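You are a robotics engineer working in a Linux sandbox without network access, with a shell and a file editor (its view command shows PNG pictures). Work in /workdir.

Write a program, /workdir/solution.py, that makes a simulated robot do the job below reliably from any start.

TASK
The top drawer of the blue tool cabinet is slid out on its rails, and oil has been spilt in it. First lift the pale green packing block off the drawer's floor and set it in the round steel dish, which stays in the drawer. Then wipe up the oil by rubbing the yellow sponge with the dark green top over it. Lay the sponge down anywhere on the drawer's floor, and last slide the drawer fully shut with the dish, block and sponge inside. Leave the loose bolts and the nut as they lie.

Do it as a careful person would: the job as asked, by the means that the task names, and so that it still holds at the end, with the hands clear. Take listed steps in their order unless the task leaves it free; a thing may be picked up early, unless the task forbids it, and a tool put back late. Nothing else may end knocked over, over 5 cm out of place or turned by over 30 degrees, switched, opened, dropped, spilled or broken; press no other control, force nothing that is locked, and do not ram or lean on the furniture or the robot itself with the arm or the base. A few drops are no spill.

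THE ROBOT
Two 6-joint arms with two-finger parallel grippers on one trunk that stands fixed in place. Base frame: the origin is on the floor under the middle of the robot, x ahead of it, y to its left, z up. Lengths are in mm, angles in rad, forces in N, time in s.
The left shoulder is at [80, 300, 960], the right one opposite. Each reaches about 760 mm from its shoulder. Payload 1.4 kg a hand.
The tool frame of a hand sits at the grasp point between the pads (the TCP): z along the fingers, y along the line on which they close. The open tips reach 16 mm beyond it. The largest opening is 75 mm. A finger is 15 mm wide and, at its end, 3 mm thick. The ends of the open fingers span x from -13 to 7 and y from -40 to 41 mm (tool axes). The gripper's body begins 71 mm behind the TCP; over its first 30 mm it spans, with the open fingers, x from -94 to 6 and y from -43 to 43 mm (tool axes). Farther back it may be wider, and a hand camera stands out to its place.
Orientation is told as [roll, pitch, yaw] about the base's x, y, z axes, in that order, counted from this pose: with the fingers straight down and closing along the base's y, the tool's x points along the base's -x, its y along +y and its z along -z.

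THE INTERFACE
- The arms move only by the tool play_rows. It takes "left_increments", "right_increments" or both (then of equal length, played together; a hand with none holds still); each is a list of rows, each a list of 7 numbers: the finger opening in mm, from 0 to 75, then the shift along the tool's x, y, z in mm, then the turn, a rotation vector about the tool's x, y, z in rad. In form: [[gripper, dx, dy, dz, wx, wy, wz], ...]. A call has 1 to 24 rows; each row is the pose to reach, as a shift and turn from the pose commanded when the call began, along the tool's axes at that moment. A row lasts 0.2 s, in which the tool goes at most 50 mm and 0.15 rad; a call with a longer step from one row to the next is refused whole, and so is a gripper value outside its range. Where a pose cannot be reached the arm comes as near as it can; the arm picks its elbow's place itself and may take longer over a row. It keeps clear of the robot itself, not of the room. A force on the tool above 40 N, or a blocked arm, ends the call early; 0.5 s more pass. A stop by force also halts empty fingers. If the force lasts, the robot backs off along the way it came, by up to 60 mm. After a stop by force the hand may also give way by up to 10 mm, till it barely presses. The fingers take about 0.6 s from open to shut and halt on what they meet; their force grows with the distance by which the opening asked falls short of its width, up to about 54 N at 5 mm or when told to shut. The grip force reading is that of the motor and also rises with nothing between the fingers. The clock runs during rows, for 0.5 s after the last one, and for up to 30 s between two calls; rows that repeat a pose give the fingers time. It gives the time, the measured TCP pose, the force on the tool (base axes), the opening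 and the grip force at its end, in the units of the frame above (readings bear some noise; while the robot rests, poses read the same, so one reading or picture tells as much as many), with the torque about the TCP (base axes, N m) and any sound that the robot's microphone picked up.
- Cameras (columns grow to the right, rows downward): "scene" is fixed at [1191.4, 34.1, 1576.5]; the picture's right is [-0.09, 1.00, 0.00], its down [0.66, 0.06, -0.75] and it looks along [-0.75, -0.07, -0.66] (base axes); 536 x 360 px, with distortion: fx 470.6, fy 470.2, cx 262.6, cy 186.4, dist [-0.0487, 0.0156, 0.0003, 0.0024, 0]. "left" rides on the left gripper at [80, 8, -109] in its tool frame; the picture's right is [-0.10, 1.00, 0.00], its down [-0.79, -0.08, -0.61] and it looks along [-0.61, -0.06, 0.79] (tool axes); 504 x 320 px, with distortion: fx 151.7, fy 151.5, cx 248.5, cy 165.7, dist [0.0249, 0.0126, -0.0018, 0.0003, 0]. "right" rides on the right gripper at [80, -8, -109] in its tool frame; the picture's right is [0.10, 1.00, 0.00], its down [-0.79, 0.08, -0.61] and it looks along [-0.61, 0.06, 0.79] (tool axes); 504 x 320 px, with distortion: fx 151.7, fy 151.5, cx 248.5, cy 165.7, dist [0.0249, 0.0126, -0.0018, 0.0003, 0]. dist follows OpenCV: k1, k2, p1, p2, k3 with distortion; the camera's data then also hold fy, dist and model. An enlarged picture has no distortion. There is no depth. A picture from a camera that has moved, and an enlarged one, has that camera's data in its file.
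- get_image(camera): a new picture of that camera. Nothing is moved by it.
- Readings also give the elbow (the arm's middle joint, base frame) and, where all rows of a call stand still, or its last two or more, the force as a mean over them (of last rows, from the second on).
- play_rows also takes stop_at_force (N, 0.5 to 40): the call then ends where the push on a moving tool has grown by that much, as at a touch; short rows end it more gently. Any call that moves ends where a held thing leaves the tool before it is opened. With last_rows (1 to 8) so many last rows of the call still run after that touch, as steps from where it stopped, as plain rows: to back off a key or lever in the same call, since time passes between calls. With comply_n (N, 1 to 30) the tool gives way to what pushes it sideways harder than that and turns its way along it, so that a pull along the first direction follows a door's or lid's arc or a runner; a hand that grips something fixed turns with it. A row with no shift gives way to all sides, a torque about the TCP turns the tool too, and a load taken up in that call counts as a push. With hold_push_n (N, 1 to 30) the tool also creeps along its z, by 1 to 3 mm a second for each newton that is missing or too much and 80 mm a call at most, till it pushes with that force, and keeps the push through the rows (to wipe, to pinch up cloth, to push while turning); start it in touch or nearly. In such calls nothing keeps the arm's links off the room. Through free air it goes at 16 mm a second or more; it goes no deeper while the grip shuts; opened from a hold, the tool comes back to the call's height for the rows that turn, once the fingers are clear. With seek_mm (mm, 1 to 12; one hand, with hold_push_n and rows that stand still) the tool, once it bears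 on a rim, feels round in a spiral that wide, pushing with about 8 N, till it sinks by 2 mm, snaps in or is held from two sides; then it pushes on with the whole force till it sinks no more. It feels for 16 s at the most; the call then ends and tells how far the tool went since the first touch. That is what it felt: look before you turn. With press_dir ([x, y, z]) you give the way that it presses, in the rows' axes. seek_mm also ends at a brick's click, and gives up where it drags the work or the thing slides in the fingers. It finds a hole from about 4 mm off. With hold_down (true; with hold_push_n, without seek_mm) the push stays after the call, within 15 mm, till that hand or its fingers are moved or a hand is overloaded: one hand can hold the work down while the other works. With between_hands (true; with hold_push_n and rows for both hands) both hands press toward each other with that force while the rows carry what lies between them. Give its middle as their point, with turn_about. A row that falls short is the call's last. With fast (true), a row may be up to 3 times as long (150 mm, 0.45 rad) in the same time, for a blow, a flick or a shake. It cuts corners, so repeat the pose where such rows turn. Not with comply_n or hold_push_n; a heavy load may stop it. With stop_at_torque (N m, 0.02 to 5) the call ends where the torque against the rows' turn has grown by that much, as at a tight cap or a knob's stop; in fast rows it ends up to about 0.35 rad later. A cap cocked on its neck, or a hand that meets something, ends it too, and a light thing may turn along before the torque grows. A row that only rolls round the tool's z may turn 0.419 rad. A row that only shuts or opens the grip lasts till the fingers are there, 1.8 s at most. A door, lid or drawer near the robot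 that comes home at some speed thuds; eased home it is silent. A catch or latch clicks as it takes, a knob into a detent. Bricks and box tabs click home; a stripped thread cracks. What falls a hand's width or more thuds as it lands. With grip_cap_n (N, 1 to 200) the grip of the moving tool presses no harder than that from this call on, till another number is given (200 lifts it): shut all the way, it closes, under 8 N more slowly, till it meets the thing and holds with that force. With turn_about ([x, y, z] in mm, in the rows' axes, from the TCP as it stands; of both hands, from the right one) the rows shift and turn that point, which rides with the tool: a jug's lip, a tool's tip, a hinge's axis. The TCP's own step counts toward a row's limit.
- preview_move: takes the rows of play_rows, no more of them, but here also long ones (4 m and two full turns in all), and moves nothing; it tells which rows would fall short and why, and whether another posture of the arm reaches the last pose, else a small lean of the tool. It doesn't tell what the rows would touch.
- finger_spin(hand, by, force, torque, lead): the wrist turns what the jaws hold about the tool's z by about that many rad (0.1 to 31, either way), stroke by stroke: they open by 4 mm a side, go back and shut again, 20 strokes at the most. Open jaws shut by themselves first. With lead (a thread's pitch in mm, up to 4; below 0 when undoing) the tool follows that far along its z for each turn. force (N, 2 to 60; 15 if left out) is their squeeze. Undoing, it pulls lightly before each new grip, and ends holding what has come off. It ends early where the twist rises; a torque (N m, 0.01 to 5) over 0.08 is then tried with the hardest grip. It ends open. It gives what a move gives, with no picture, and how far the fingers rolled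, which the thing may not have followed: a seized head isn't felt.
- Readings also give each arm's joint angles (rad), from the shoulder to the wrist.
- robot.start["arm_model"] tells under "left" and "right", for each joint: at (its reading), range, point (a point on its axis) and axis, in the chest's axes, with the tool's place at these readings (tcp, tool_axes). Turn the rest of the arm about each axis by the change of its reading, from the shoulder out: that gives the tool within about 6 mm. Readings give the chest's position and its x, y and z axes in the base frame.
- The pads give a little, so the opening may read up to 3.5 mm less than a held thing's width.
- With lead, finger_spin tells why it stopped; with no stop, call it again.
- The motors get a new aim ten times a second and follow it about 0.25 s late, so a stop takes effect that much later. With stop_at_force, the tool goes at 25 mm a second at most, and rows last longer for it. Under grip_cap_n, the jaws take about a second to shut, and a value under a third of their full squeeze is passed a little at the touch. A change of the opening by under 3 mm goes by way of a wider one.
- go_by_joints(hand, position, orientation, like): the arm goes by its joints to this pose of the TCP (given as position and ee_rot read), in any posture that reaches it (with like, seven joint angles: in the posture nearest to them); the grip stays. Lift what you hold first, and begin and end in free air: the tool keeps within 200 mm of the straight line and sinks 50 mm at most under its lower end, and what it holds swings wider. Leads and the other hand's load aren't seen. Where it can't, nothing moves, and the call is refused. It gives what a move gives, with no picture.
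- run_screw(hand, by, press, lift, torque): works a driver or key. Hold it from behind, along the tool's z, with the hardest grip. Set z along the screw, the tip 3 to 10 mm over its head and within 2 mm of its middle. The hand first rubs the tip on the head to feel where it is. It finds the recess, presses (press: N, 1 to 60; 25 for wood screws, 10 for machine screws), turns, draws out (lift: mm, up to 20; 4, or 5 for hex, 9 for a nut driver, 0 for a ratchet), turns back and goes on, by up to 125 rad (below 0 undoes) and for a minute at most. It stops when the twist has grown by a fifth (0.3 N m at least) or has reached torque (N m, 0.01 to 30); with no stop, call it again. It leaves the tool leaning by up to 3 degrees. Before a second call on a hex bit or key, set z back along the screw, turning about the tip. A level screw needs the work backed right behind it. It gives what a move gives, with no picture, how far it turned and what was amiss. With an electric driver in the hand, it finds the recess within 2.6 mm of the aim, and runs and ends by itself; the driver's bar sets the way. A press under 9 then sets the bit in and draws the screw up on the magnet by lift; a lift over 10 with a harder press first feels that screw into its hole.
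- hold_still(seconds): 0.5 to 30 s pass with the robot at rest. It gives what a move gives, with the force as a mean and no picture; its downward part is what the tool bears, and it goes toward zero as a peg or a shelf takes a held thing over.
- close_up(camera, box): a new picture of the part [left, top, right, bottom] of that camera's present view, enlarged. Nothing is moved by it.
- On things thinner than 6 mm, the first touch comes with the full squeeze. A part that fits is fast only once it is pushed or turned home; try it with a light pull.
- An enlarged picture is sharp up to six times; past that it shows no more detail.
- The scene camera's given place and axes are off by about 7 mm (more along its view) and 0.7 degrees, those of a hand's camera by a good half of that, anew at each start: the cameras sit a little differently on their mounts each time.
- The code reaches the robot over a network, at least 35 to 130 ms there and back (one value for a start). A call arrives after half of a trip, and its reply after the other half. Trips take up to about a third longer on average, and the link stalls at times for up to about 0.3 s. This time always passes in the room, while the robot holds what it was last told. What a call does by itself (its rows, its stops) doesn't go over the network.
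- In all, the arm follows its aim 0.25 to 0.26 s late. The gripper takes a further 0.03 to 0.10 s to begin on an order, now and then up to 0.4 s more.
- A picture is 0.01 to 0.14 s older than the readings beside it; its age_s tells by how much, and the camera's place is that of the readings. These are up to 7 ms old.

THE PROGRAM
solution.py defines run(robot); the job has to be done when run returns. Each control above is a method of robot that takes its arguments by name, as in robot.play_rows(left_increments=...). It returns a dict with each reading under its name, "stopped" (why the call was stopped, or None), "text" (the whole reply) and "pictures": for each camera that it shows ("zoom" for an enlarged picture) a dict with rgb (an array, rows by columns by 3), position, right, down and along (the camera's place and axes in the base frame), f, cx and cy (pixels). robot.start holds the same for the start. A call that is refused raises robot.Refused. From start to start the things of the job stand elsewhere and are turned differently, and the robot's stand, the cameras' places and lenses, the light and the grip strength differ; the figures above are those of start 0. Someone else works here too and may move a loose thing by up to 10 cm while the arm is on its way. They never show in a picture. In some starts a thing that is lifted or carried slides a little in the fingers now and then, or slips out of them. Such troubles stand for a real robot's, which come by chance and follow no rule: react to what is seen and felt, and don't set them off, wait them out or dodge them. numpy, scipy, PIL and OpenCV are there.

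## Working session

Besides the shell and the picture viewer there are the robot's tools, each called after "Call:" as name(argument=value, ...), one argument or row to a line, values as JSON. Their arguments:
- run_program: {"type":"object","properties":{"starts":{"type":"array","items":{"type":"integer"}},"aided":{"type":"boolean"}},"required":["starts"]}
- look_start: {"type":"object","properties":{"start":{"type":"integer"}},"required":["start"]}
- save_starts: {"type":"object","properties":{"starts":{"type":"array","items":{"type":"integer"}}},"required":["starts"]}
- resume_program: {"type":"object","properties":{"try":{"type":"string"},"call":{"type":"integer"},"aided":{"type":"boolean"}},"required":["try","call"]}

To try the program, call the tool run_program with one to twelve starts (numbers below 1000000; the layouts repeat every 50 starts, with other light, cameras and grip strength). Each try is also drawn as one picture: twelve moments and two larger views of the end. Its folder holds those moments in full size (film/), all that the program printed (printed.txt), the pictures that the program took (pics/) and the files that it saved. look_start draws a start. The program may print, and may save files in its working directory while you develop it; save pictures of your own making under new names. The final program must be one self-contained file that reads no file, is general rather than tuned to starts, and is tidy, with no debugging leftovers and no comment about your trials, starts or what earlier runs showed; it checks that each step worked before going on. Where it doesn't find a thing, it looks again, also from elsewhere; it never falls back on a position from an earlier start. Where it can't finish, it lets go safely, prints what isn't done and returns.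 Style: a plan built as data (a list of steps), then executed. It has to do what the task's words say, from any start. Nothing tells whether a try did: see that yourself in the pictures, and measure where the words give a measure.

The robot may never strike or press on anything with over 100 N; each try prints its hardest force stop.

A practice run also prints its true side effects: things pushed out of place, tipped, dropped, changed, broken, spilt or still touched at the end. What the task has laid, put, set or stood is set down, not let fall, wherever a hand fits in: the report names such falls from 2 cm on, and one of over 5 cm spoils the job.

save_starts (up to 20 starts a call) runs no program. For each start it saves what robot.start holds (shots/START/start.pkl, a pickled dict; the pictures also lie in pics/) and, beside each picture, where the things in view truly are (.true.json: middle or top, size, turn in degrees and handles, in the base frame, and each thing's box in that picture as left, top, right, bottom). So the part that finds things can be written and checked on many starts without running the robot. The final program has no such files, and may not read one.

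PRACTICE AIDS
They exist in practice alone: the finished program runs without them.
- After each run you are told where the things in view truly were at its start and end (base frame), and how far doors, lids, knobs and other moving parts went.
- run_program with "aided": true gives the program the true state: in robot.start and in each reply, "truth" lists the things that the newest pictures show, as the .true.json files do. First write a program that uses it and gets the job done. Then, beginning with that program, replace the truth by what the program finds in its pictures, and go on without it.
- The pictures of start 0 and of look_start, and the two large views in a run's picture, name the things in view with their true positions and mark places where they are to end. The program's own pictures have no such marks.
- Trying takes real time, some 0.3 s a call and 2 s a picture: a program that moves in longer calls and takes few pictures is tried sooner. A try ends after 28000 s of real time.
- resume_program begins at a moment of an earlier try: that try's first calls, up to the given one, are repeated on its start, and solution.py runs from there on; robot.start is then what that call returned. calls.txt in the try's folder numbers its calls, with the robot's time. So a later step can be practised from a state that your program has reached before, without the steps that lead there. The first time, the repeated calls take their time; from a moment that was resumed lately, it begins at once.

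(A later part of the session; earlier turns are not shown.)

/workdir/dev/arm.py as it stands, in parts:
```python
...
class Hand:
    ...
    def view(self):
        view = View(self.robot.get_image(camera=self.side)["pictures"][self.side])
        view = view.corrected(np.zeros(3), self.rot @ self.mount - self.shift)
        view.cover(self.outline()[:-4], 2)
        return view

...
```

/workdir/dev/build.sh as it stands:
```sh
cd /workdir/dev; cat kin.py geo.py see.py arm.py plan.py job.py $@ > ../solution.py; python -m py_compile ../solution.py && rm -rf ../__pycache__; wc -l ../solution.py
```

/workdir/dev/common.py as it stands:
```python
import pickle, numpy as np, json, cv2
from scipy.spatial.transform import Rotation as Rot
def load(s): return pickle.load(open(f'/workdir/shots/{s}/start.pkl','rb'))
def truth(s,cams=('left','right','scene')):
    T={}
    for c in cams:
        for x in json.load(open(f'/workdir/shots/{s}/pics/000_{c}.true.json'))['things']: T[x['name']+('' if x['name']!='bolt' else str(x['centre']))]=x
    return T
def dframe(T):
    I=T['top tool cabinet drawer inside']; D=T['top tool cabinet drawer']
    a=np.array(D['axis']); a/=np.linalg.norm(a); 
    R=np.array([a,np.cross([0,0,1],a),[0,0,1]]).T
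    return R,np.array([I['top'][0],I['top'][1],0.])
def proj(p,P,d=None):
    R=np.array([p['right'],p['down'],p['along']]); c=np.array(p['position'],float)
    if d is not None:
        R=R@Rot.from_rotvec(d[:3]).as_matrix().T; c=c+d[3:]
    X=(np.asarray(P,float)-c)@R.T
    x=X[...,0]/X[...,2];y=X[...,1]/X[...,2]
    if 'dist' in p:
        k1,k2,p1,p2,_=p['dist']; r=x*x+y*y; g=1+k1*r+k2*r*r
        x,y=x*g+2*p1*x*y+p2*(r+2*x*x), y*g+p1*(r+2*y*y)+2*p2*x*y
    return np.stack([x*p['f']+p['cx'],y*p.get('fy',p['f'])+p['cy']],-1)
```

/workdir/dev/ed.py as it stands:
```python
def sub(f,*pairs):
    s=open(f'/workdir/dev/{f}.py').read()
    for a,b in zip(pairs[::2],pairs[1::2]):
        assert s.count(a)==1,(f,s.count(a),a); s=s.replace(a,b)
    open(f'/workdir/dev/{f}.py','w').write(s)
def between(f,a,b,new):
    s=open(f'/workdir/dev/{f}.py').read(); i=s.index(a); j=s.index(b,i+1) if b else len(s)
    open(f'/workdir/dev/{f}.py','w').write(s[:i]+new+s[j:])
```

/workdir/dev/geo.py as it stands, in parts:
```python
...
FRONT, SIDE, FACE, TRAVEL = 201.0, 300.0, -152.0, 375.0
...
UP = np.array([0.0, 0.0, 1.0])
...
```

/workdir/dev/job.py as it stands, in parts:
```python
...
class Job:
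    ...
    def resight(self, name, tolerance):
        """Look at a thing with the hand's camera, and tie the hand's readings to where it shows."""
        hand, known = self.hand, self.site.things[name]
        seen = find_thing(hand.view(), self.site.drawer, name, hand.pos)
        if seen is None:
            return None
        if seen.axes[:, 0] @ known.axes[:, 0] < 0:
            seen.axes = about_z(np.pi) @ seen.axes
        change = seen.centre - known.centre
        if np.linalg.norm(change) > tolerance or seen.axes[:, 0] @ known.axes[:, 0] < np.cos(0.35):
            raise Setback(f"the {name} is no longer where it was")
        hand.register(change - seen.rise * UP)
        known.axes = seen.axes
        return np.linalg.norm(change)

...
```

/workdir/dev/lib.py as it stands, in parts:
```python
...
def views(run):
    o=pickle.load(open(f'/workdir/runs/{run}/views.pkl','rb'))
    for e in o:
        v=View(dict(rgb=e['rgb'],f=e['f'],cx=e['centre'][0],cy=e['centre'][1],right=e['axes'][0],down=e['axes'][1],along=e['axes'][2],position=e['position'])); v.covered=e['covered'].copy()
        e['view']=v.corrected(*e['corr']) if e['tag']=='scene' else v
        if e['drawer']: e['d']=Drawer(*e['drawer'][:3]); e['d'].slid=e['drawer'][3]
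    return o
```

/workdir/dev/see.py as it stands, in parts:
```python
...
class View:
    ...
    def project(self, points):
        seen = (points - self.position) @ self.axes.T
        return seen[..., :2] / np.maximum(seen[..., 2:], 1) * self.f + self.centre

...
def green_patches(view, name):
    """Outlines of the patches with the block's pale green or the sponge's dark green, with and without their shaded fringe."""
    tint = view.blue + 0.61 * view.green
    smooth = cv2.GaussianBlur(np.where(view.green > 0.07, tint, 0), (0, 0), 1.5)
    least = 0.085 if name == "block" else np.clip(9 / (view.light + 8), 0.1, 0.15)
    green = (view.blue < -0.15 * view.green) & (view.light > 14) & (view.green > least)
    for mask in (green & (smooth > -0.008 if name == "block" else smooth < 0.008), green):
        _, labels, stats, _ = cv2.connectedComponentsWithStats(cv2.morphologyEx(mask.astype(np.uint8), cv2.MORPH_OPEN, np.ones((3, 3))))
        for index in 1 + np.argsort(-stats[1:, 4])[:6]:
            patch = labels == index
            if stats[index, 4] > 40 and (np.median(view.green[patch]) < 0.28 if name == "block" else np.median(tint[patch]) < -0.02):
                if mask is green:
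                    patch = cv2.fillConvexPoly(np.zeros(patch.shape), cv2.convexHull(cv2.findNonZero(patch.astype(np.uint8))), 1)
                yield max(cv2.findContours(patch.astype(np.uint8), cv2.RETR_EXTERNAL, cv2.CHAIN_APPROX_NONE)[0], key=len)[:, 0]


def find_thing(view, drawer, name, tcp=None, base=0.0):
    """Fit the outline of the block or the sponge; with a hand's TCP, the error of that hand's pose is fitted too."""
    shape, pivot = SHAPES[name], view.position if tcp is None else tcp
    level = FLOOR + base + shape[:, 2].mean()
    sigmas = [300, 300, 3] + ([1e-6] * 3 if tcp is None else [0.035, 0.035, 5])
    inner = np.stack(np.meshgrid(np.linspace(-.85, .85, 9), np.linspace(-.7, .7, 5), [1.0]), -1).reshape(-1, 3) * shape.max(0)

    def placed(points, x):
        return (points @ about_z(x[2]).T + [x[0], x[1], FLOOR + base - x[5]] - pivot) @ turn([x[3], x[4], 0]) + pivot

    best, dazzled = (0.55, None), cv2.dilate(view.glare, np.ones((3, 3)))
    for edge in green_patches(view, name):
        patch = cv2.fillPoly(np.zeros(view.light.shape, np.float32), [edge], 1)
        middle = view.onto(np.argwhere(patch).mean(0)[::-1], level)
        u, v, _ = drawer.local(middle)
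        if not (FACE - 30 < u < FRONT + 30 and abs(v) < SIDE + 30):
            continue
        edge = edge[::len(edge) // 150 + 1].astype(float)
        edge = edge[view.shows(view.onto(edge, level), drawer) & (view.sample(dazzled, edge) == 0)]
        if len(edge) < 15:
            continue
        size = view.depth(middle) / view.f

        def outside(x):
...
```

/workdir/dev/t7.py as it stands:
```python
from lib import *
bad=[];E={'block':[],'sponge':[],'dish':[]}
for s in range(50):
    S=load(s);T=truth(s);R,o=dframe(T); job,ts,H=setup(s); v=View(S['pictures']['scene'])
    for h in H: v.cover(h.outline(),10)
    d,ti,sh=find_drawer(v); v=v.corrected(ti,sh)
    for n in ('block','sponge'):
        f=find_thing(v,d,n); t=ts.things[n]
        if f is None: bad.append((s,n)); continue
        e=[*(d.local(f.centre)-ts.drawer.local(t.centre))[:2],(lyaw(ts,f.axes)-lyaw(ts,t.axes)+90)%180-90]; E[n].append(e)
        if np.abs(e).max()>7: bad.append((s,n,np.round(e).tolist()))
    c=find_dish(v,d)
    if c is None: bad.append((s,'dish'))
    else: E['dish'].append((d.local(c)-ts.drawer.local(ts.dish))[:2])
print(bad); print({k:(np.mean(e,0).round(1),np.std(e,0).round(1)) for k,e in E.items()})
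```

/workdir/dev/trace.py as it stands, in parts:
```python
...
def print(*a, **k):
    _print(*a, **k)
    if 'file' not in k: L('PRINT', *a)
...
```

View /workdir/dev/v.png

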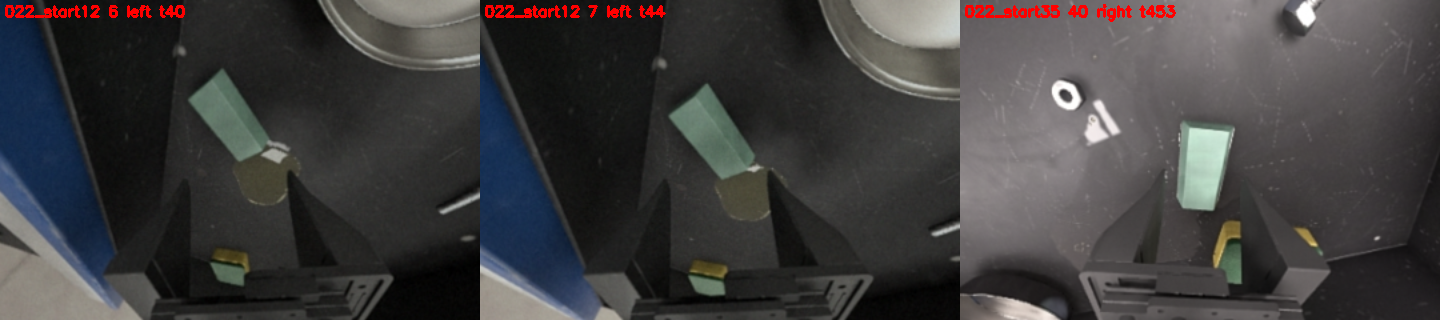

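```bash
cd /workdir/dev; export OMP_NUM_THREADS=1; cat a.txt; cat > g5.py <<'E'
from lib import *
import glob
st={'block':[],'sponge':[]}
for run in sorted(glob.glob('/workdir/runs/02[1-6]_*')):
    run=run.split('/')[-1]
    try: V=views(run)
    except Exception as x: continue
    for i,e in enumerate(V[:24]):
        if not e['things']: continue
        v=e['view']; tint=v.blue+0.61*v.green
        green=(v.blue<-0.15*v.green)&(v.light>14)&(v.green>0.085)
        _,lab,stats,_=cv2.connectedComponentsWithStats(cv2.morphologyEx(green.astype(np.uint8),cv2.MORPH_OPEN,np.ones((3,3))))
        for n,(c,a) in e['things'].items():
            p=v.project(c+(16 if n=='block' else 31)*UP).astype(int)
            if not(0<=p[0]<lab.shape[1] and 0<=p[1]<lab.shape[0]) or v.covered[p[1],p[0]]: continue
            k=lab[p[1],p[0]]
            if k and stats[k,4]>40: m=lab==k; st[n].append((np.median(tint[m]),np.median(v.green[m]),e['tag']=='scene',run,i))
for n,l in st.items():
    for sc in (0,1):
        a=np.array([x[:2] for x in l if x[2]==sc]); print(n,sc,len(a),np.percentile(a[:,0],[0,2,10,50,90,98,100]).round(3),np.percentile(a[:,1],[0,2,10,50,90,98,100]).round(2))
print([(x[3],x[4],round(x[0],3)) for x in st['block'] if x[0]<-0.012][:20]); print([(x[3],x[4],round(x[0],3)) for x in st['sponge'] if x[0]>-0.025][:20])
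E
python g5.py
```

```text
block 0 81 [0.003 0.004 0.012 0.021 0.037 0.044 0.047] [0.14 0.14 0.15 0.18 0.22 0.22 0.22]
block 1 65 [0.    0.002 0.022 0.032 0.039 0.049 0.052] [0.11 0.13 0.14 0.18 0.18 0.2  0.2 ]
sponge 0 92 [-0.164 -0.16  -0.072 -0.044 -0.017 -0.006 -0.001] [0.12 0.13 0.15 0.23 0.48 0.49 0.49]
sponge 1 85 [-0.085 -0.082 -0.061 -0.052 -0.035 -0.023 -0.022] [0.17 0.18 0.3  0.39 0.46 0.47 0.47]
[]
[('021_start12', 9, np.float32(-0.016)), ('021_start24', 7, np.float32(-0.004)), ('021_start39', 8, np.float32(-0.016)), ('021_start39', 9, np.float32(-0.012)), ('021_start39', 10, np.float32(-0.011)), ('021_start8', 7, np.float32(-0.022)), ('022_start12', 21, np.float32(-0.007)), ('022_start12', 22, np.float32(-0.001)), ('022_start27', 5, np.float32(-0.025)), ('022_start27', 9, np.float32(-0.022)), ('022_start27', 13, np.float32(-0.023)), ('022_start27', 16, np.float32(-0.023)), ('022_start27', 19, np.float32(-0.024)), ('022_start27', 22, np.float32(-0.024)), ('022_start39', 9, np.float32(-0.017)), ('022_start39', 10, np.float32(-0.018)), ('022_start39', 11, np.float32(-0.016)), ('022_start39', 12, np.float32(-0.013)), ('022_start4', 6, np.float32(-0.018)), ('022_start4', 7, np.float32(-0.02))]
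```

```bash
cd /workdir/dev; export OMP_NUM_THREADS=1; cat a.txt; python - <<'E'
from ed import *
sub('see.py','''            if stats[index, 4] > 40 and (np.median(view.green[patch]) < 0.28 if name == "block" else np.median(tint[patch]) < -0.02):''',
'''            depth, hue = np.median(view.green[patch]), np.median(tint[patch])
            if stats[index, 4] > 40 and (depth < 0.28 and hue > -0.005 if name == "block" else hue < -0.02):''',
'def find_thing(view, drawer, name, tcp=None, base=0.0):','def find_thing(view, drawer, name, tcp=None, base=0.0, near=None):',
'''        if not (FACE - 30 < u < FRONT + 30 and abs(v) < SIDE + 30):''','''        if not (FACE - 30 < u < FRONT + 30 and abs(v) < SIDE + 30) or (near is not None and np.linalg.norm(middle - near) > 70):''')
sub('job.py','seen = find_thing(hand.view(), self.site.drawer, name, hand.pos)','seen = find_thing(hand.view(), self.site.drawer, name, hand.pos, near=known.centre)')
E
sh build.sh trace.py; timeout 500 python t7.py
```

```text
[]
{'block': (array([ 0.4, -1.1, -0. ]), array([1.3, 1.9, 1.7])), 'sponge': (array([ 1.2, -0.2, -0.2]), array([1.5, 2.8, 1.7])), 'dish': (array([-0.1,  0.3]), array([3.6, 2.8]))}
1424 ../solution.py
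[]
{'block': (array([ 0.4, -1.1, -0. ]), array([1.3, 1.9, 1.7])), 'sponge': (array([ 1.2, -0.2, -0.2]), array([1.5, 2.8, 1.7])), 'dish': (array([-0.1,  0.3]), array([3.6, 2.8]))}Traceback (most recent call last):
  File "<stdin>", line 2, in <module>
  File "/workdir/dev/ed.py", line 2, in sub
    s=open(f'/workdir/dev/{f}.py').read()
      ~~~~^^^^^^^^^^^^^^^^^^^^^^^^
FileNotFoundError: [Errno 2] No such file or directory: '/workdir/dev/see.py.py'
```

```bash
cd /workdir/dev; export OMP_NUM_THREADS=1; cat ed.py; python - <<'E'
from ed import *
sub('see','''            if stats[index, 4] > 40 and (np.median(view.green[patch]) < 0.28 if name == "block" else np.median(tint[patch]) < -0.02):''',
'''            depth, hue = np.median(view.green[patch]), np.median(tint[patch])
            if stats[index, 4] > 40 and (depth < 0.28 and hue > -0.005 if name == "block" else hue < -0.02):''',
'def find_thing(view, drawer, name, tcp=None, base=0.0):','def find_thing(view, drawer, name, tcp=None, base=0.0, near=None):',
'''        if not (FACE - 30 < u < FRONT + 30 and abs(v) < SIDE + 30):''','''        if not (FACE - 30 < u < FRONT + 30 and abs(v) < SIDE + 30) or (near is not None and np.linalg.norm(middle - near) > 70):''')
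sub('job','seen = find_thing(hand.view(), self.site.drawer, name, hand.pos)','seen = find_thing(hand.view(), self.site.drawer, name, hand.pos, near=known.centre)')
E
sh build.sh trace.py; timeout 500 python t7.py
```

```text
def sub(f,*pairs):
    s=open(f'/workdir/dev/{f}.py').read()
    for a,b in zip(pairs[::2],pairs[1::2]):
        assert s.count(a)==1,(f,s.count(a),a); s=s.replace(a,b)
    open(f'/workdir/dev/{f}.py','w').write(s)
def between(f,a,b,new):
    s=open(f'/workdir/dev/{f}.py').read(); i=s.index(a); j=s.index(b,i+1) if b else len(s)
    open(f'/workdir/dev/{f}.py','w').write(s[:i]+new+s[j:])
1425 ../solution.py
[]
{'block': (array([ 0.4, -1.1, -0. ]), array([1.3, 1.9, 1.7])), 'sponge': (array([ 1.2, -0.2, -0.2]), array([1.5, 2.8, 1.7])), 'dish': (array([-0.1,  0.3]), array([3.6, 2.8]))}
```

Call:
run_program(
  starts=[0,12,39,26],
)

```text
start 0: the program ran to its end; ended at 768 s after 322 calls; force stops 0; side effects: none; picture: runs/027_start0/film.png
truly, at the start (base frame, mm): packing block middle [425.0, -60.0, 803.0], turned 86.0 degrees; steel parts dish middle [367.0, 74.0, 816.0], turned 47.0 degrees; sponge middle [636.0, -144.0, 811.0]; top tool cabinet drawer inside top [577.0, -3.0, 795.0], turned -45.0 degrees; top tool cabinet drawer middle [506.0, -74.0, 838.0], slid to 375.0 (shut 0.0, open 375.0); index card middle [658.0, 304.0, 961.0], turned -45.0 degrees; rubber stamp middle [707.0, 467.0, 997.0], turned -45.0 degrees
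truly, at the end (base frame, mm): packing block middle [399.0, 99.0, 817.0], turned 68.0 degrees; steel parts dish middle [392.0, 99.0, 816.0], turned 47.0 degrees; sponge middle [560.0, -6.0, 827.0]; top tool cabinet drawer inside top [602.0, 22.0, 795.0], turned -45.0 degrees; top tool cabinet drawer middle [531.0, -49.0, 838.0], slid to 340.1 (shut 0.0, open 375.0); index card middle [658.0, 304.0, 961.0], turned -45.0 degrees; bolt middle [593.0, 139.0, 803.0], turned -41.0 degrees; rubber stamp middle [707.0, 467.0, 997.0], turned -45.0 degrees
truly, parts that move: top tool cabinet drawer slides from 0 (shut) to 375 (open) mm: 375 at the start, 339.4 to 375 on the way, 340.1 at the end
Trying to wipe up the oil and lay the sponge down: the right arm stopped: stopped in row 24 (right hand): the arm was blocked; the commanded pose is now the measured one
Trying to wipe up the oil and lay the sponge down: the right arm stopped: stopped in row 24 (right hand): the arm was blocked; the commanded pose is now the measured one
Trying to wipe up the oil and lay the sponge down: the right arm stopped: stopped in row 1 (right hand): the arm was blocked; the commanded pose is now the measured one
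Trying to wipe up the oil and lay the sponge down: the hand's camera doesn't show the sponge
Trying to wipe up the oil and lay the sponge down: the hand's camera doesn't show the sponge
Trying to wipe up the oil and lay the sponge down: the hand's camera doesn't show the sponge
Trying to wipe up the oil and lay the sponge down: the hand's camera doesn't show the sponge
Trying to wipe up the oil and lay the sponge down: the hand's camera doesn't show the sponge
Not done: wipe up the oil and lay the sponge down; slide the drawer shut

start 12: the program ran to its end; ended at 447 s after 233 calls; force stops 0; side effects: sponge was dropped, not set down; sponge was let fall 6 cm into its place; picture: runs/027_start12/film.png
truly, at the start (base frame, mm): packing block middle [461.0, 141.0, 803.0], turned 148.0 degrees; steel parts dish middle [513.0, 303.0, 816.0], turned -109.0 degrees; sponge middle [569.0, -152.0, 811.0]; top tool cabinet drawer inside top [606.0, 90.0, 795.0], turned -90.0 degrees; top tool cabinet drawer middle [505.0, 90.0, 838.0], slid to 375.0 (shut 0.0, open 375.0); bolt middle [682.0, 180.0, 803.0], turned -86.0 degrees; nut middle [669.0, 41.0, 799.0], turned -70.0 degrees; bolt middle [667.0, -125.0, 803.0], turned -61.0 degrees; index card middle [880.0, 250.0, 961.0], turned -90.0 degrees
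truly, at the end (base frame, mm): sponge middle [1013.0, 216.0, 819.0]; top tool cabinet drawer middle [880.0, 90.0, 838.0], slid to -0.0 (shut 0.0, open 375.0)
truly, parts that move: top tool cabinet drawer slides from 0 (shut) to 375 (open) mm: 375 at the start, -0 to 375 on the way, -0 at the end; third tool cabinet drawer slides from 0 (shut) to 375 (open) mm: 0 at the start, 0 to 0 on the way, 0 at the end
The job is done.

start 39: the program ran to its end; ended at 684 s after 295 calls; force stops 0; side effects: none; picture: runs/027_start39/film.png
truly, at the start (base frame, mm): packing block middle [436.0, -53.0, 803.0], turned 15.0 degrees; steel parts dish middle [387.0, 120.0, 816.0], turned 34.0 degrees; sponge middle [636.0, -231.0, 811.0]; top tool cabinet drawer inside top [577.0, -3.0, 795.0], turned -45.0 degrees; top tool cabinet drawer middle [506.0, -74.0, 838.0], slid to 375.0 (shut 0.0, open 375.0); index card middle [658.0, 304.0, 961.0], turned -45.0 degrees; rubber stamp middle [707.0, 467.0, 997.0], turned -45.0 degrees
truly, at the end (base frame, mm): packing block middle [390.0, 123.0, 817.0], turned 26.0 degrees; steel parts dish middle [387.0, 120.0, 816.0], turned 34.0 degrees; sponge middle [620.0, -122.0, 811.0]; top tool cabinet drawer inside top [578.0, -2.0, 795.0], turned -45.0 degrees; top tool cabinet drawer middle [507.0, -73.0, 838.0], slid to 374.1 (shut 0.0, open 375.0); index card middle [658.0, 304.0, 961.0], turned -45.0 degrees; bolt middle [569.0, 115.0, 803.0], turned -41.0 degrees; rubber stamp middle [707.0, 467.0, 997.0], turned -45.0 degrees
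truly, parts that move: top tool cabinet drawer slides from 0 (shut) to 375 (open) mm: 375 at the start, 374.1 to 375 on the way, 374.1 at the end; second tool cabinet drawer slides from 0 (shut) to 375 (open) mm: 0 at the start, 0 to 0 on the way, 0 at the end
Trying to wipe up the oil and lay the sponge down: the sponge is not to be seen
Trying to wipe up the oil and lay the sponge down: the sponge is not to be seen
Trying to wipe up the oil and lay the sponge down: the sponge is not to be seen
Trying to wipe up the oil and lay the sponge down: the sponge is not to be seen
Trying to wipe up the oil and lay the sponge down: the sponge is not to be seen
Trying to wipe up the oil and lay the sponge down: the sponge is not to be seen
Trying to wipe up the oil and lay the sponge down: the sponge is not to be seen
Trying to wipe up the oil and lay the sponge down: the sponge is not to be seen
Trying to wipe up the oil and lay the sponge down: the sponge is not to be seen
Not done: wipe up the oil and lay the sponge down; slide the drawer shut

start 26: the program ran to its end; ended at 866 s after 386 calls; force stops 0; side effects: sponge was laid on the spill, not wiped over it; shim block was dragged, not carried; picture: runs/027_start26/film.png
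truly, at the start (base frame, mm): packing block middle [502.0, 79.0, 803.0], turned -9.0 degrees; steel parts dish middle [651.0, 149.0, 816.0], turned 37.0 degrees; sponge middle [380.0, -217.0, 811.0]; top tool cabinet drawer inside top [563.0, -82.0, 795.0], turned -135.0 degrees; top tool cabinet drawer middle [492.0, -11.0, 838.0], slid to 375.0 (shut 0.0, open 375.0); bolt middle [454.0, -278.0, 803.0], turned -106.0 degrees; nut middle [573.0, -161.0, 799.0], turned -115.0 degrees; bolt middle [680.0, -73.0, 803.0], turned -131.0 degrees; plastic cup middle [735.0, -311.0, 1010.0], turned -135.0 degrees; second tool cabinet drawer middle [757.0, -276.0, 687.0], slid to 0.0 (shut 0.0, open 375.0)
truly, at the end (base frame, mm): packing block middle [535.0, -125.0, 803.0], turned -22.0 degrees; steel parts dish middle [680.0, 120.0, 816.0], turned 37.0 degrees; sponge middle [409.0, -246.0, 811.0]; top tool cabinet drawer inside top [592.0, -111.0, 795.0], turned -135.0 degrees; top tool cabinet drawer middle [521.0, -40.0, 838.0], slid to 333.9 (shut 0.0, open 375.0); bolt middle [483.0, -307.0, 803.0], turned -106.0 degrees; nut middle [602.0, -190.0, 799.0], turned -115.0 degrees
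truly, parts that move: top tool cabinet drawer slides from 0 (shut) to 375 (open) mm: 375 at the start, 333.9 to 375 on the way, 333.9 at the end; second tool cabinet drawer slides from 0 (shut) to 375 (open) mm: 0 at the start, 0 to 0 on the way, 0 at the end; third tool cabinet drawer slides from 0 (shut) to 375 (open) mm: 0 at the start, 0 to 0 on the way, 0 at the end
Trying to set the packing block in the dish: the block is no longer where it was
Trying to set the packing block in the dish: no hand can take the block to the dish
Trying to set the packing block in the dish: no hand can take the block to the dish
Trying to set the packing block in the dish: no hand can take the block to the dish
Trying to set the packing block in the dish: no hand can take the block to the dish
Trying to set the packing block in the dish: no hand can take the block to the dish
Trying to set the packing block in the dish: no hand can take the block to the dish
Trying to set the packing block in the dish: no hand can take the block to the dish
Not done: set the packing block in the dish; wipe up the oil and lay the sponge down; slide the drawer shut
```

```bash
cd /workdir/runs; awk 'NR>1' 027_start0/log.txt | grep -n "" | sed -n '75,260p' | cut -c1-170 | grep -v -E "view [0-9]+ scene|slid 0" | head -170
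```

```text
75:[108]    play l 4   [109, 18, 54] err [0, 1, 2] w 44.4 F [2, 0, 2] 
76:[108]  view 10 left
77:[108]  find block ([117, 27, 0], 44, 3.2)
78:[108]  register left [3.1, -1.1, -3.2] [13.7, -16.7, 13.2]
79:[110]    play l 2   [109, 15, 47] err [1, -2, -5] w 44.4 F [2, -2, -1] 
80:[110]    play l 2   [108, 18, 52] err [0, 1, 0] w 44.4 F [0, -1, 0] 
81:[110]  view 11 left
82:[110]  find block ([118, 22, 0], 46, -1.5)
83:[110]  register left [-1.0, 2.0, 1.5] [12.7, -14.7, 14.8]
84:[113]    play l 6  {'grip_cap_n': 200} [109, 20, 50] err [0, 0, 0] w 0.0 F [-7, 6, -1] 
85:[114]    play l 3   [109, 16, 29] err [1, -1, -8] w 0.0 F [9, -6, 1] 
86:[115]    play l 2   [108, 15, 29] err [0, -2, -8] w 0.0 F [4, -4, -2] 
87:[116]    play l 2   [108, 17, 38] err [-1, 0, 1] w 0.0 F [4, -2, 0] 
88:[118]    play l 7 push  [107, 20, 29] err [0, 3, -9] w 0.0 F [6, -4, 0] 
89:[120]    play l 7 push  [108, 29, 28] err [1, 8, -1] w 0.0 F [-2, 1, 3] 
90:[122]    play l 8 push  [109, 34, 28] err [1, 5, 0] w 0.0 F [6, -4, 5] 
91:[125]    play l 13 push  [116, 8, 27] err [-3, 21, -1] w 0.0 F [7, -4, 7] 
92:[127]    play l 6 push  [119, -13, 25] err [1, 0, -2] w 0.0 F [-1, 1, 6] 
93:[130]    play l 14 push  [104, -64, 24] err [6, 0, -1] w 0.0 F [4, -4, 8] 
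94:[133]    play l 9 push  [83, -86, 23] err [4, -2, -1] w 0.0 F [4, -4, 8] 
95:[136]    play l 15 push  [28, -111, 22] err [0, -8, -1] w 0.0 F [1, -2, 8] 
96:[138]    play l 3 push  [28, -111, 21] err [0, -8, 0] w 0.0 F [-4, 1, 10] 
97:[139]    play l 6 push  [9, -107, 21] err [0, -4, 0] w 0.0 F [-8, 0, 8] 
98:[141]    play l 8 push  [-13, -87, 21] err [-1, -4, 0] w 0.0 F [-5, 1, 9] 
99:[144]    play l 8   [-16, -101, 33] err [-3, -14, -39] w 0.0 F [-5, 2, -2] 
100:[145]    play l 6   [-15, -91, 64] err [-2, -4, -7] w 0.0 F [-3, 1, -2] 
101:[146]    play l 2   [-13, -86, 74] err [0, 1, 2] w 0.0 F [1, -1, -1] 
102:[151]    play l 20   [-56, -473, 223] err [-4, 2, 1] w 0.0 F [0, 0, 0] 
104:[151]  slid 34.5
105:[151]  find dish [60, -204, 0]
106:[151]  find block ([2, -83, 0], 50, -0.0)
107:[151]  find sponge ([24, 140, 0], 56, -0.0)
108:[151]  oil 1718 ([6, -52], [94, 54]) []
109:[151] grasps block 4.8s 372
110:[151] hold 0.2s left [-5, 0, 18] tilt 29 roll 0 ease 13.2
111:[162]    play l 21   [2, -83, 70] err [-4, -4, 1] w 54.3 F [-7, 2, 0] 
112:[163]    play l 2   [5, -79, 70] err [0, 1, 0] w 54.3 F [-4, 2, -1] 
113:[163]  view 13 left
114:[163]  find block ([-6, -82, 0], 49, 4.4)
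115:[163]  register left [7.1, 4.6, -4.4] [19.8, -10.1, 10.4]
116:[164]    play l 3   [10, -79, 58] err [4, 1, 2] w 54.3 F [-11, 5, -1] 
117:[165]    play l 1   [5, -80, 55] err [0, 0, -2] w 54.3 F [-3, 1, 0] 
118:[166]    play l 3   [5, -78, 43] err [0, 1, -1] w 54.3 F [1, 0, 2] 
119:[166]  view 14 left
120:[166]  find block ([2, -86, 0], 50, 0.1)
121:[166]  register left [-1.8, 2.1, -0.1] [18.0, -8.0, 10.3]
122:[167]    play l 1   [6, -82, 33] err [1, -2, -12] w 54.3 F [11, -5, 0] 
123:[169]    play l 3   [5, -82, 41] err [0, -2, -3] w 54.3 F [1, -2, -2] 
124:[169]    play l 1   [5, -78, 48] err [0, 1, 4] w 54.3 F [-6, 2, -2] 
125:[170]    play l 1   [4, -79, 47] err [-2, 1, 3] w 54.3 F [-2, 0, 0] 
126:[171]    play l 1   [5, -80, 48] err [0, 0, 3] w 54.3 F [-10, 3, -1] 
127:[171]  view 15 left
128:[171]  find block ([1, -83, 0], 50, -0.2)
129:[171]  register left [1.0, 0.8, 0.2] [19.0, -7.2, 10.5]
130:[173]    play l 5   [5, -76, 37] err [0, 3, 11] w 54.3 F [0, 0, 2] 
131:[174]    play l 4   [6, -79, 22] err [0, 0, 0] w 54.3 F [-2, 0, 2] 
132:[176]    play l 7 push  [6, -79, 13] err [0, 0, -10] w 54.1 F [3, 0, 4] 
133:[178]    play l 7 push  [6, -79, 12] err [0, 0, 0] w 54.1 F [4, -1, 5] 
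134:[181]    play l 6  {'grip_cap_n': 20} [4, -76, 12] err [-1, 3, 0] w 37.7 F [2, 0, 4] 
135:[183]    play l 6  {'grip_cap_n': 200} [7, -78, 13] err [2, -2, 2] w 53.6 F [2, 0, 1] 
136:[184]    play l 3   [6, -81, 14] err [1, -2, -12] w 53.8 F [-8, 3, -1] 
137:[185]    play l 2   [4, -80, 20] err [-1, -1, -2] w 53.8 F [-8, 3, 0] 
138:[187]    play l 7 push  [4, -79, 13] err [-1, 1, -7] w 53.6 F [4, -2, 5] 
139:[189]    play l 7 push  [4, -79, 13] err [0, 0, 0] w 53.6 F [5, -2, 5] 
140:[192]    play l 6  {'grip_cap_n': 20} [3, -75, 12] err [-1, 4, -1] w 36.8 F [4, -2, 4] 
141:[195]    play l 6  {'grip_cap_n': 200} [3, -75, 14] err [0, -1, 2] w 53.6 F [2, -1, 0] 
142:[197]    play l 4   [6, -77, 13] err [1, 2, -13] w 53.6 F [12, -4, 0] 
143:[198]    play l 2   [7, -85, 14] err [1, -5, -9] w 53.6 F [4, -2, -1] 
144:[199]    play l 3   [6, -83, 21] err [0, -4, -1] w 53.6 F [2, -1, -2] 
145:[200]    play l 1   [5, -80, 22] err [0, 0, 0] w 53.6 F [-3, 1, -1] 
146:[202]    play l 7 push  [2, -75, 17] err [-2, 5, -5] w 53.6 F [1, -1, 2] 
147:[204]    play l 6  {'grip_cap_n': 20} [4, -76, 14] err [1, -1, -3] w 37.5 F [-5, 2, 1] 
148:[206]    play l 6  {'grip_cap_n': 200} [3, -75, 14] err [-1, 1, 0] w 54.5 F [1, -1, 1] 
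149:[208]    play l 3   [8, -81, 24] err [2, -2, -2] w 54.5 F [-10, 3, -1] 
150:[208]    play l 1   [5, -79, 24] err [0, 0, 1] w 54.5 F [-12, 4, -1] 
151:[210]    play l 7 push  [4, -77, 12] err [-1, 2, -12] w 54.3 F [-2, 0, 4] 
152:[212]    play l 7 push  [4, -77, 12] err [0, 0, 0] w 54.3 F [4, -2, 5] 
153:[215]    play l 6  {'grip_cap_n': 20} [2, -74, 12] err [-2, 3, 0] w 38.4 F [-3, 1, 3] 
154:[217]    play l 4   [5, -79, 22] err [3, -5, -14] w 38.4 F [0, -1, -1] 
155:[218]    play l 3   [3, -77, 25] err [1, -4, -11] w 38.4 F [0, -1, -2] 
156:[219]    play l 2   [2, -75, 34] err [0, -2, -2] w 38.4 F [-3, 0, -4] 
157:[219] plan_block_place 0.4s [64, -202, 32] tilt 29 roll -0 ease 15.0
158:[224]    play l 14   [63, -200, 80] err [-1, 2, 3] w 38.4 F [3, 0, 0] 
159:[224]    play l 1   [65, -202, 79] err [0, 0, 3] w 38.4 F [-6, 2, -1] 
160:[224]  view 16 left
161:[224]  find dish [58, -197, 0]
162:[226]    play l 3   [62, -196, 73] err [0, -1, 3] w 38.4 F [-9, 2, -1] 
163:[228]    play l 6   [61, -190, 44] err [-1, 5, 4] w 38.4 F [-3, 1, 1] 
164:[230]    play l 7 push  [62, -191, 24] err [1, -1, -21] w 38.2 F [6, 0, 2] 
165:[232]    play l 7 push  [61, -191, 23] err [-1, 0, 0] w 38.2 F [0, 0, 4] 
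166:[234]    play l 6  {'grip_cap_n': 200} [63, -195, 23] err [2, -4, 0] w 52.0 F [-1, 0, 6] 
167:[236]    play l 8   [63, -195, 55] err [0, 1, -18] w 52.2 F [4, -1, -2] 
168:[238]    play l 3   [64, -196, 72] err [1, -1, -1] w 52.2 F [0, 1, -2] 
169:[243]    play l 24   [-44, -472, 231] err [-1, 2, 5] w 52.2 F [2, 1, 3] 
171:[243]  slid 34.5
172:[243]  find dish [59, -203, 0]
173:[243]  find block ([63, -209, 0], 25, -0.0)
174:[243]  find block ([54, -197, 0], 24, -0.0)
175:[243]  find sponge ([25, 141, 0], 56, -0.0)
177:[243]  slid 34.5
178:[243]  find dish [59, -202, 0]
179:[243]  find block ([63, -209, 0], 24, -0.0)
180:[243]  find block ([54, -197, 0], 25, -0.0)
181:[243]  find sponge ([25, 142, 0], 56, -0.0)
182:[243]  oil 1718 ([6, -52], [94, 54]) []
183:[243]  oil 1718 ([6, -52], [94, 54]) []
184:[243] grasps sponge 2.2s 36
185:[243] hold 0.0s right [-18, 1, 29] tilt 18 roll -7 ease -310.1
186:[243] route 1.4s [[25, 142], [25, 12], [15, -8]]
187:[243] drag 3.8s right [-5, 6, 37] tilt 40 roll 11 ease 13.5
188:[243]   goals [[33, 13], [23, -7]]
189:[258]    play r 23   [19, 141, 93] err [3, -1, 4] w 44.6 F [-5, -3, 2] 
190:[259]    play r 2   [17, 141, 84] err [1, -1, -5] w 44.6 F [-15, -6, -1] 
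191:[259]  view 19 right
192:[259]  find sponge ([16, 162, 0], 61, 6.1)
193:[259]  register right [20.3, -7.8, -6.1] [20.3, -7.8, -6.1]
194:[260]    play r 4   [31, 141, 82] err [-2, -2, 7] w 44.6 F [-4, 0, 2] 
195:[261]    play r 2   [32, 143, 73] err [-1, 0, -2] w 44.6 F [-10, -2, 0] 
196:[262]    play r 3   [33, 144, 66] err [0, 0, 2] w 44.6 F [4, 2, 2] 
197:[262]  view 20 right
198:[262]  find sponge ([26, 144, 0], 59, 2.4)
199:[262]  register right [0.7, -2.2, -2.4] [21.0, -10.0, -8.5]
200:[265]    play r 6  {'grip_cap_n': 200} [32, 142, 66] err [0, 0, -2] w 29.7 F [0, 0, 2] 
201:[266]    play r 3   [33, 143, 55] err [1, 0, 0] w 29.7 F [1, 1, 2] 
202:[268]    play r 7 push  [30, 145, 45] err [-3, 2, -10] w 29.7 F [0, 1, 3] 
203:[270]    play r 7 push  [28, 146, 41] err [-2, 1, -4] w 29.7 F [-3, -1, 3] 
204:[272]    play r 8 push  [24, 148, 39] err [-5, 3, -3] w 29.7 F [-2, 1, 6] 
205:[278]    play r 35 push  [5, 110, 43] err [-28, 98, 4] w 29.7 F [2, 0, 0] the right arm stopped: stopped in row 24 (right hand): the arm was blocked; the commanded po
206:[278] PRINT Trying to wipe up the oil and lay the sponge down: the right arm stopped: stopped in row 24 (right hand): the arm was blocked; the commanded pose is now t
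207:[280]    play r 8   [14, 104, 68] err [9, -6, -25] w 29.7 F [-1, -1, -2] 
208:[281]    play r 4   [6, 108, 92] err [0, -2, -1] w 29.7 F [7, 3, -2] 
209:[288]    play r 25   [473, 39, 247] err [-2, -1, 4] w 29.7 F [2, 1, 2] 
211:[288]  slid 34.5
212:[288]  find dish [59, -203, 0]
213:[288]  find block ([63, -209, 0], 25, -0.0)
214:[288]  find block ([54, -197, 0], 25, -0.0)
215:[288]  find sponge ([10, 108, 0], 57, -0.0)
216:[288]  oil 1718 ([6, -52], [94, 54]) []
217:[288]  oil 1718 ([6, -52], [94, 54]) []
218:[288] grasps sponge 2.5s 16
219:[288] hold 0.0s left [7, 1, 27] tilt 44 roll 7 ease -243.2
220:[288] route 0.8s [[10, 108], [10, -12]]
221:[288] drag 4.2s right [-6, 5, 35] tilt 45 roll 8 ease 15.0
222:[288]   goals [[18, -10]]
223:[303]    play r 25   [4, 104, 88] err [3, -6, 2] w 44.6 F [1, 0, 1] 
224:[304]    play r 2   [-1, 109, 85] err [-2, -1, -1] w 44.6 F [-8, -4, 0] 
225:[304]  view 22 right
226:[304]  find sponge ([9, 108, 0], 60, 0.2)
227:[304]  register right [1.0, 0.7, -0.2] [22.1, -9.3, -8.7]
228:[305]    play r 4   [18, 110, 62] err [1, -1, -12] w 44.6 F [10, 4, -1] 
229:[307]    play r 3   [18, 110, 69] err [1, 0, -4] w 44.6 F [7, 3, -2] 
230:[308]    play r 2   [17, 111, 68] err [0, 1, 7] w 44.6 F [5, 1, 0] 
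231:[309]    play r 2   [16, 111, 67] err [-1, 1, 6] w 44.6 F [-4, 0, 0] 
232:[310]    play r 2   [16, 111, 66] err [-1, 0, 5] w 44.6 F [2, 1, 2] 
233:[311]    play r 1   [18, 110, 63] err [1, -1, 1] w 44.6 F [-4, -1, 0] 
234:[311]  view 23 right
235:[311]  find sponge ([11, 107, 0], 58, 1.1)
236:[311]  register right [-0.4, 0.3, -1.1] [21.7, -9.0, -9.8]
237:[313]    play r 6  {'grip_cap_n': 200} [18, 111, 64] err [0, 0, 0] w 29.7 F [0, 0, 1] 
238:[314]    play r 3   [18, 111, 56] err [0, 1, 2] w 29.7 F [-1, 0, 2] 
239:[316]    play r 7 push  [14, 113, 46] err [-3, 2, -10] w 29.7 F [-3, -2, 4] 
240:[318]    play r 7 push  [11, 114, 43] err [-3, 1, -3] w 29.7 F [-2, -1, 4] 
241:[320]    play r 8 push  [6, 117, 40] err [-5, 3, -3] w 29.7 F [-2, 0, 6] 
242:[326]    play r 32 push  [-12, 70, 43] err [-30, 80, 4] w 29.7 F [3, 0, 1] the right arm stopped: stopped in row 24 (right hand): the arm was blocked; the commanded p
243:[326] PRINT Trying to wipe up the oil and lay the sponge down: the right arm stopped: stopped in row 24 (right hand): the arm was blocked; the commanded pose is now t
244:[328]    play r 8   [-3, 65, 70] err [9, -5, -24] w 29.7 F [2, 1, -2] 
245:[330]    play r 4   [-12, 68, 91] err [0, -1, -2] w 29.7 F [7, 4, -2] 
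246:[336]    play r 26   [477, 39, 247] err [0, -1, 2] w 29.7 F [-1, 2, -1] 
248:[336]  slid 35.5
249:[336]  find dish [59, -203, 0]
```

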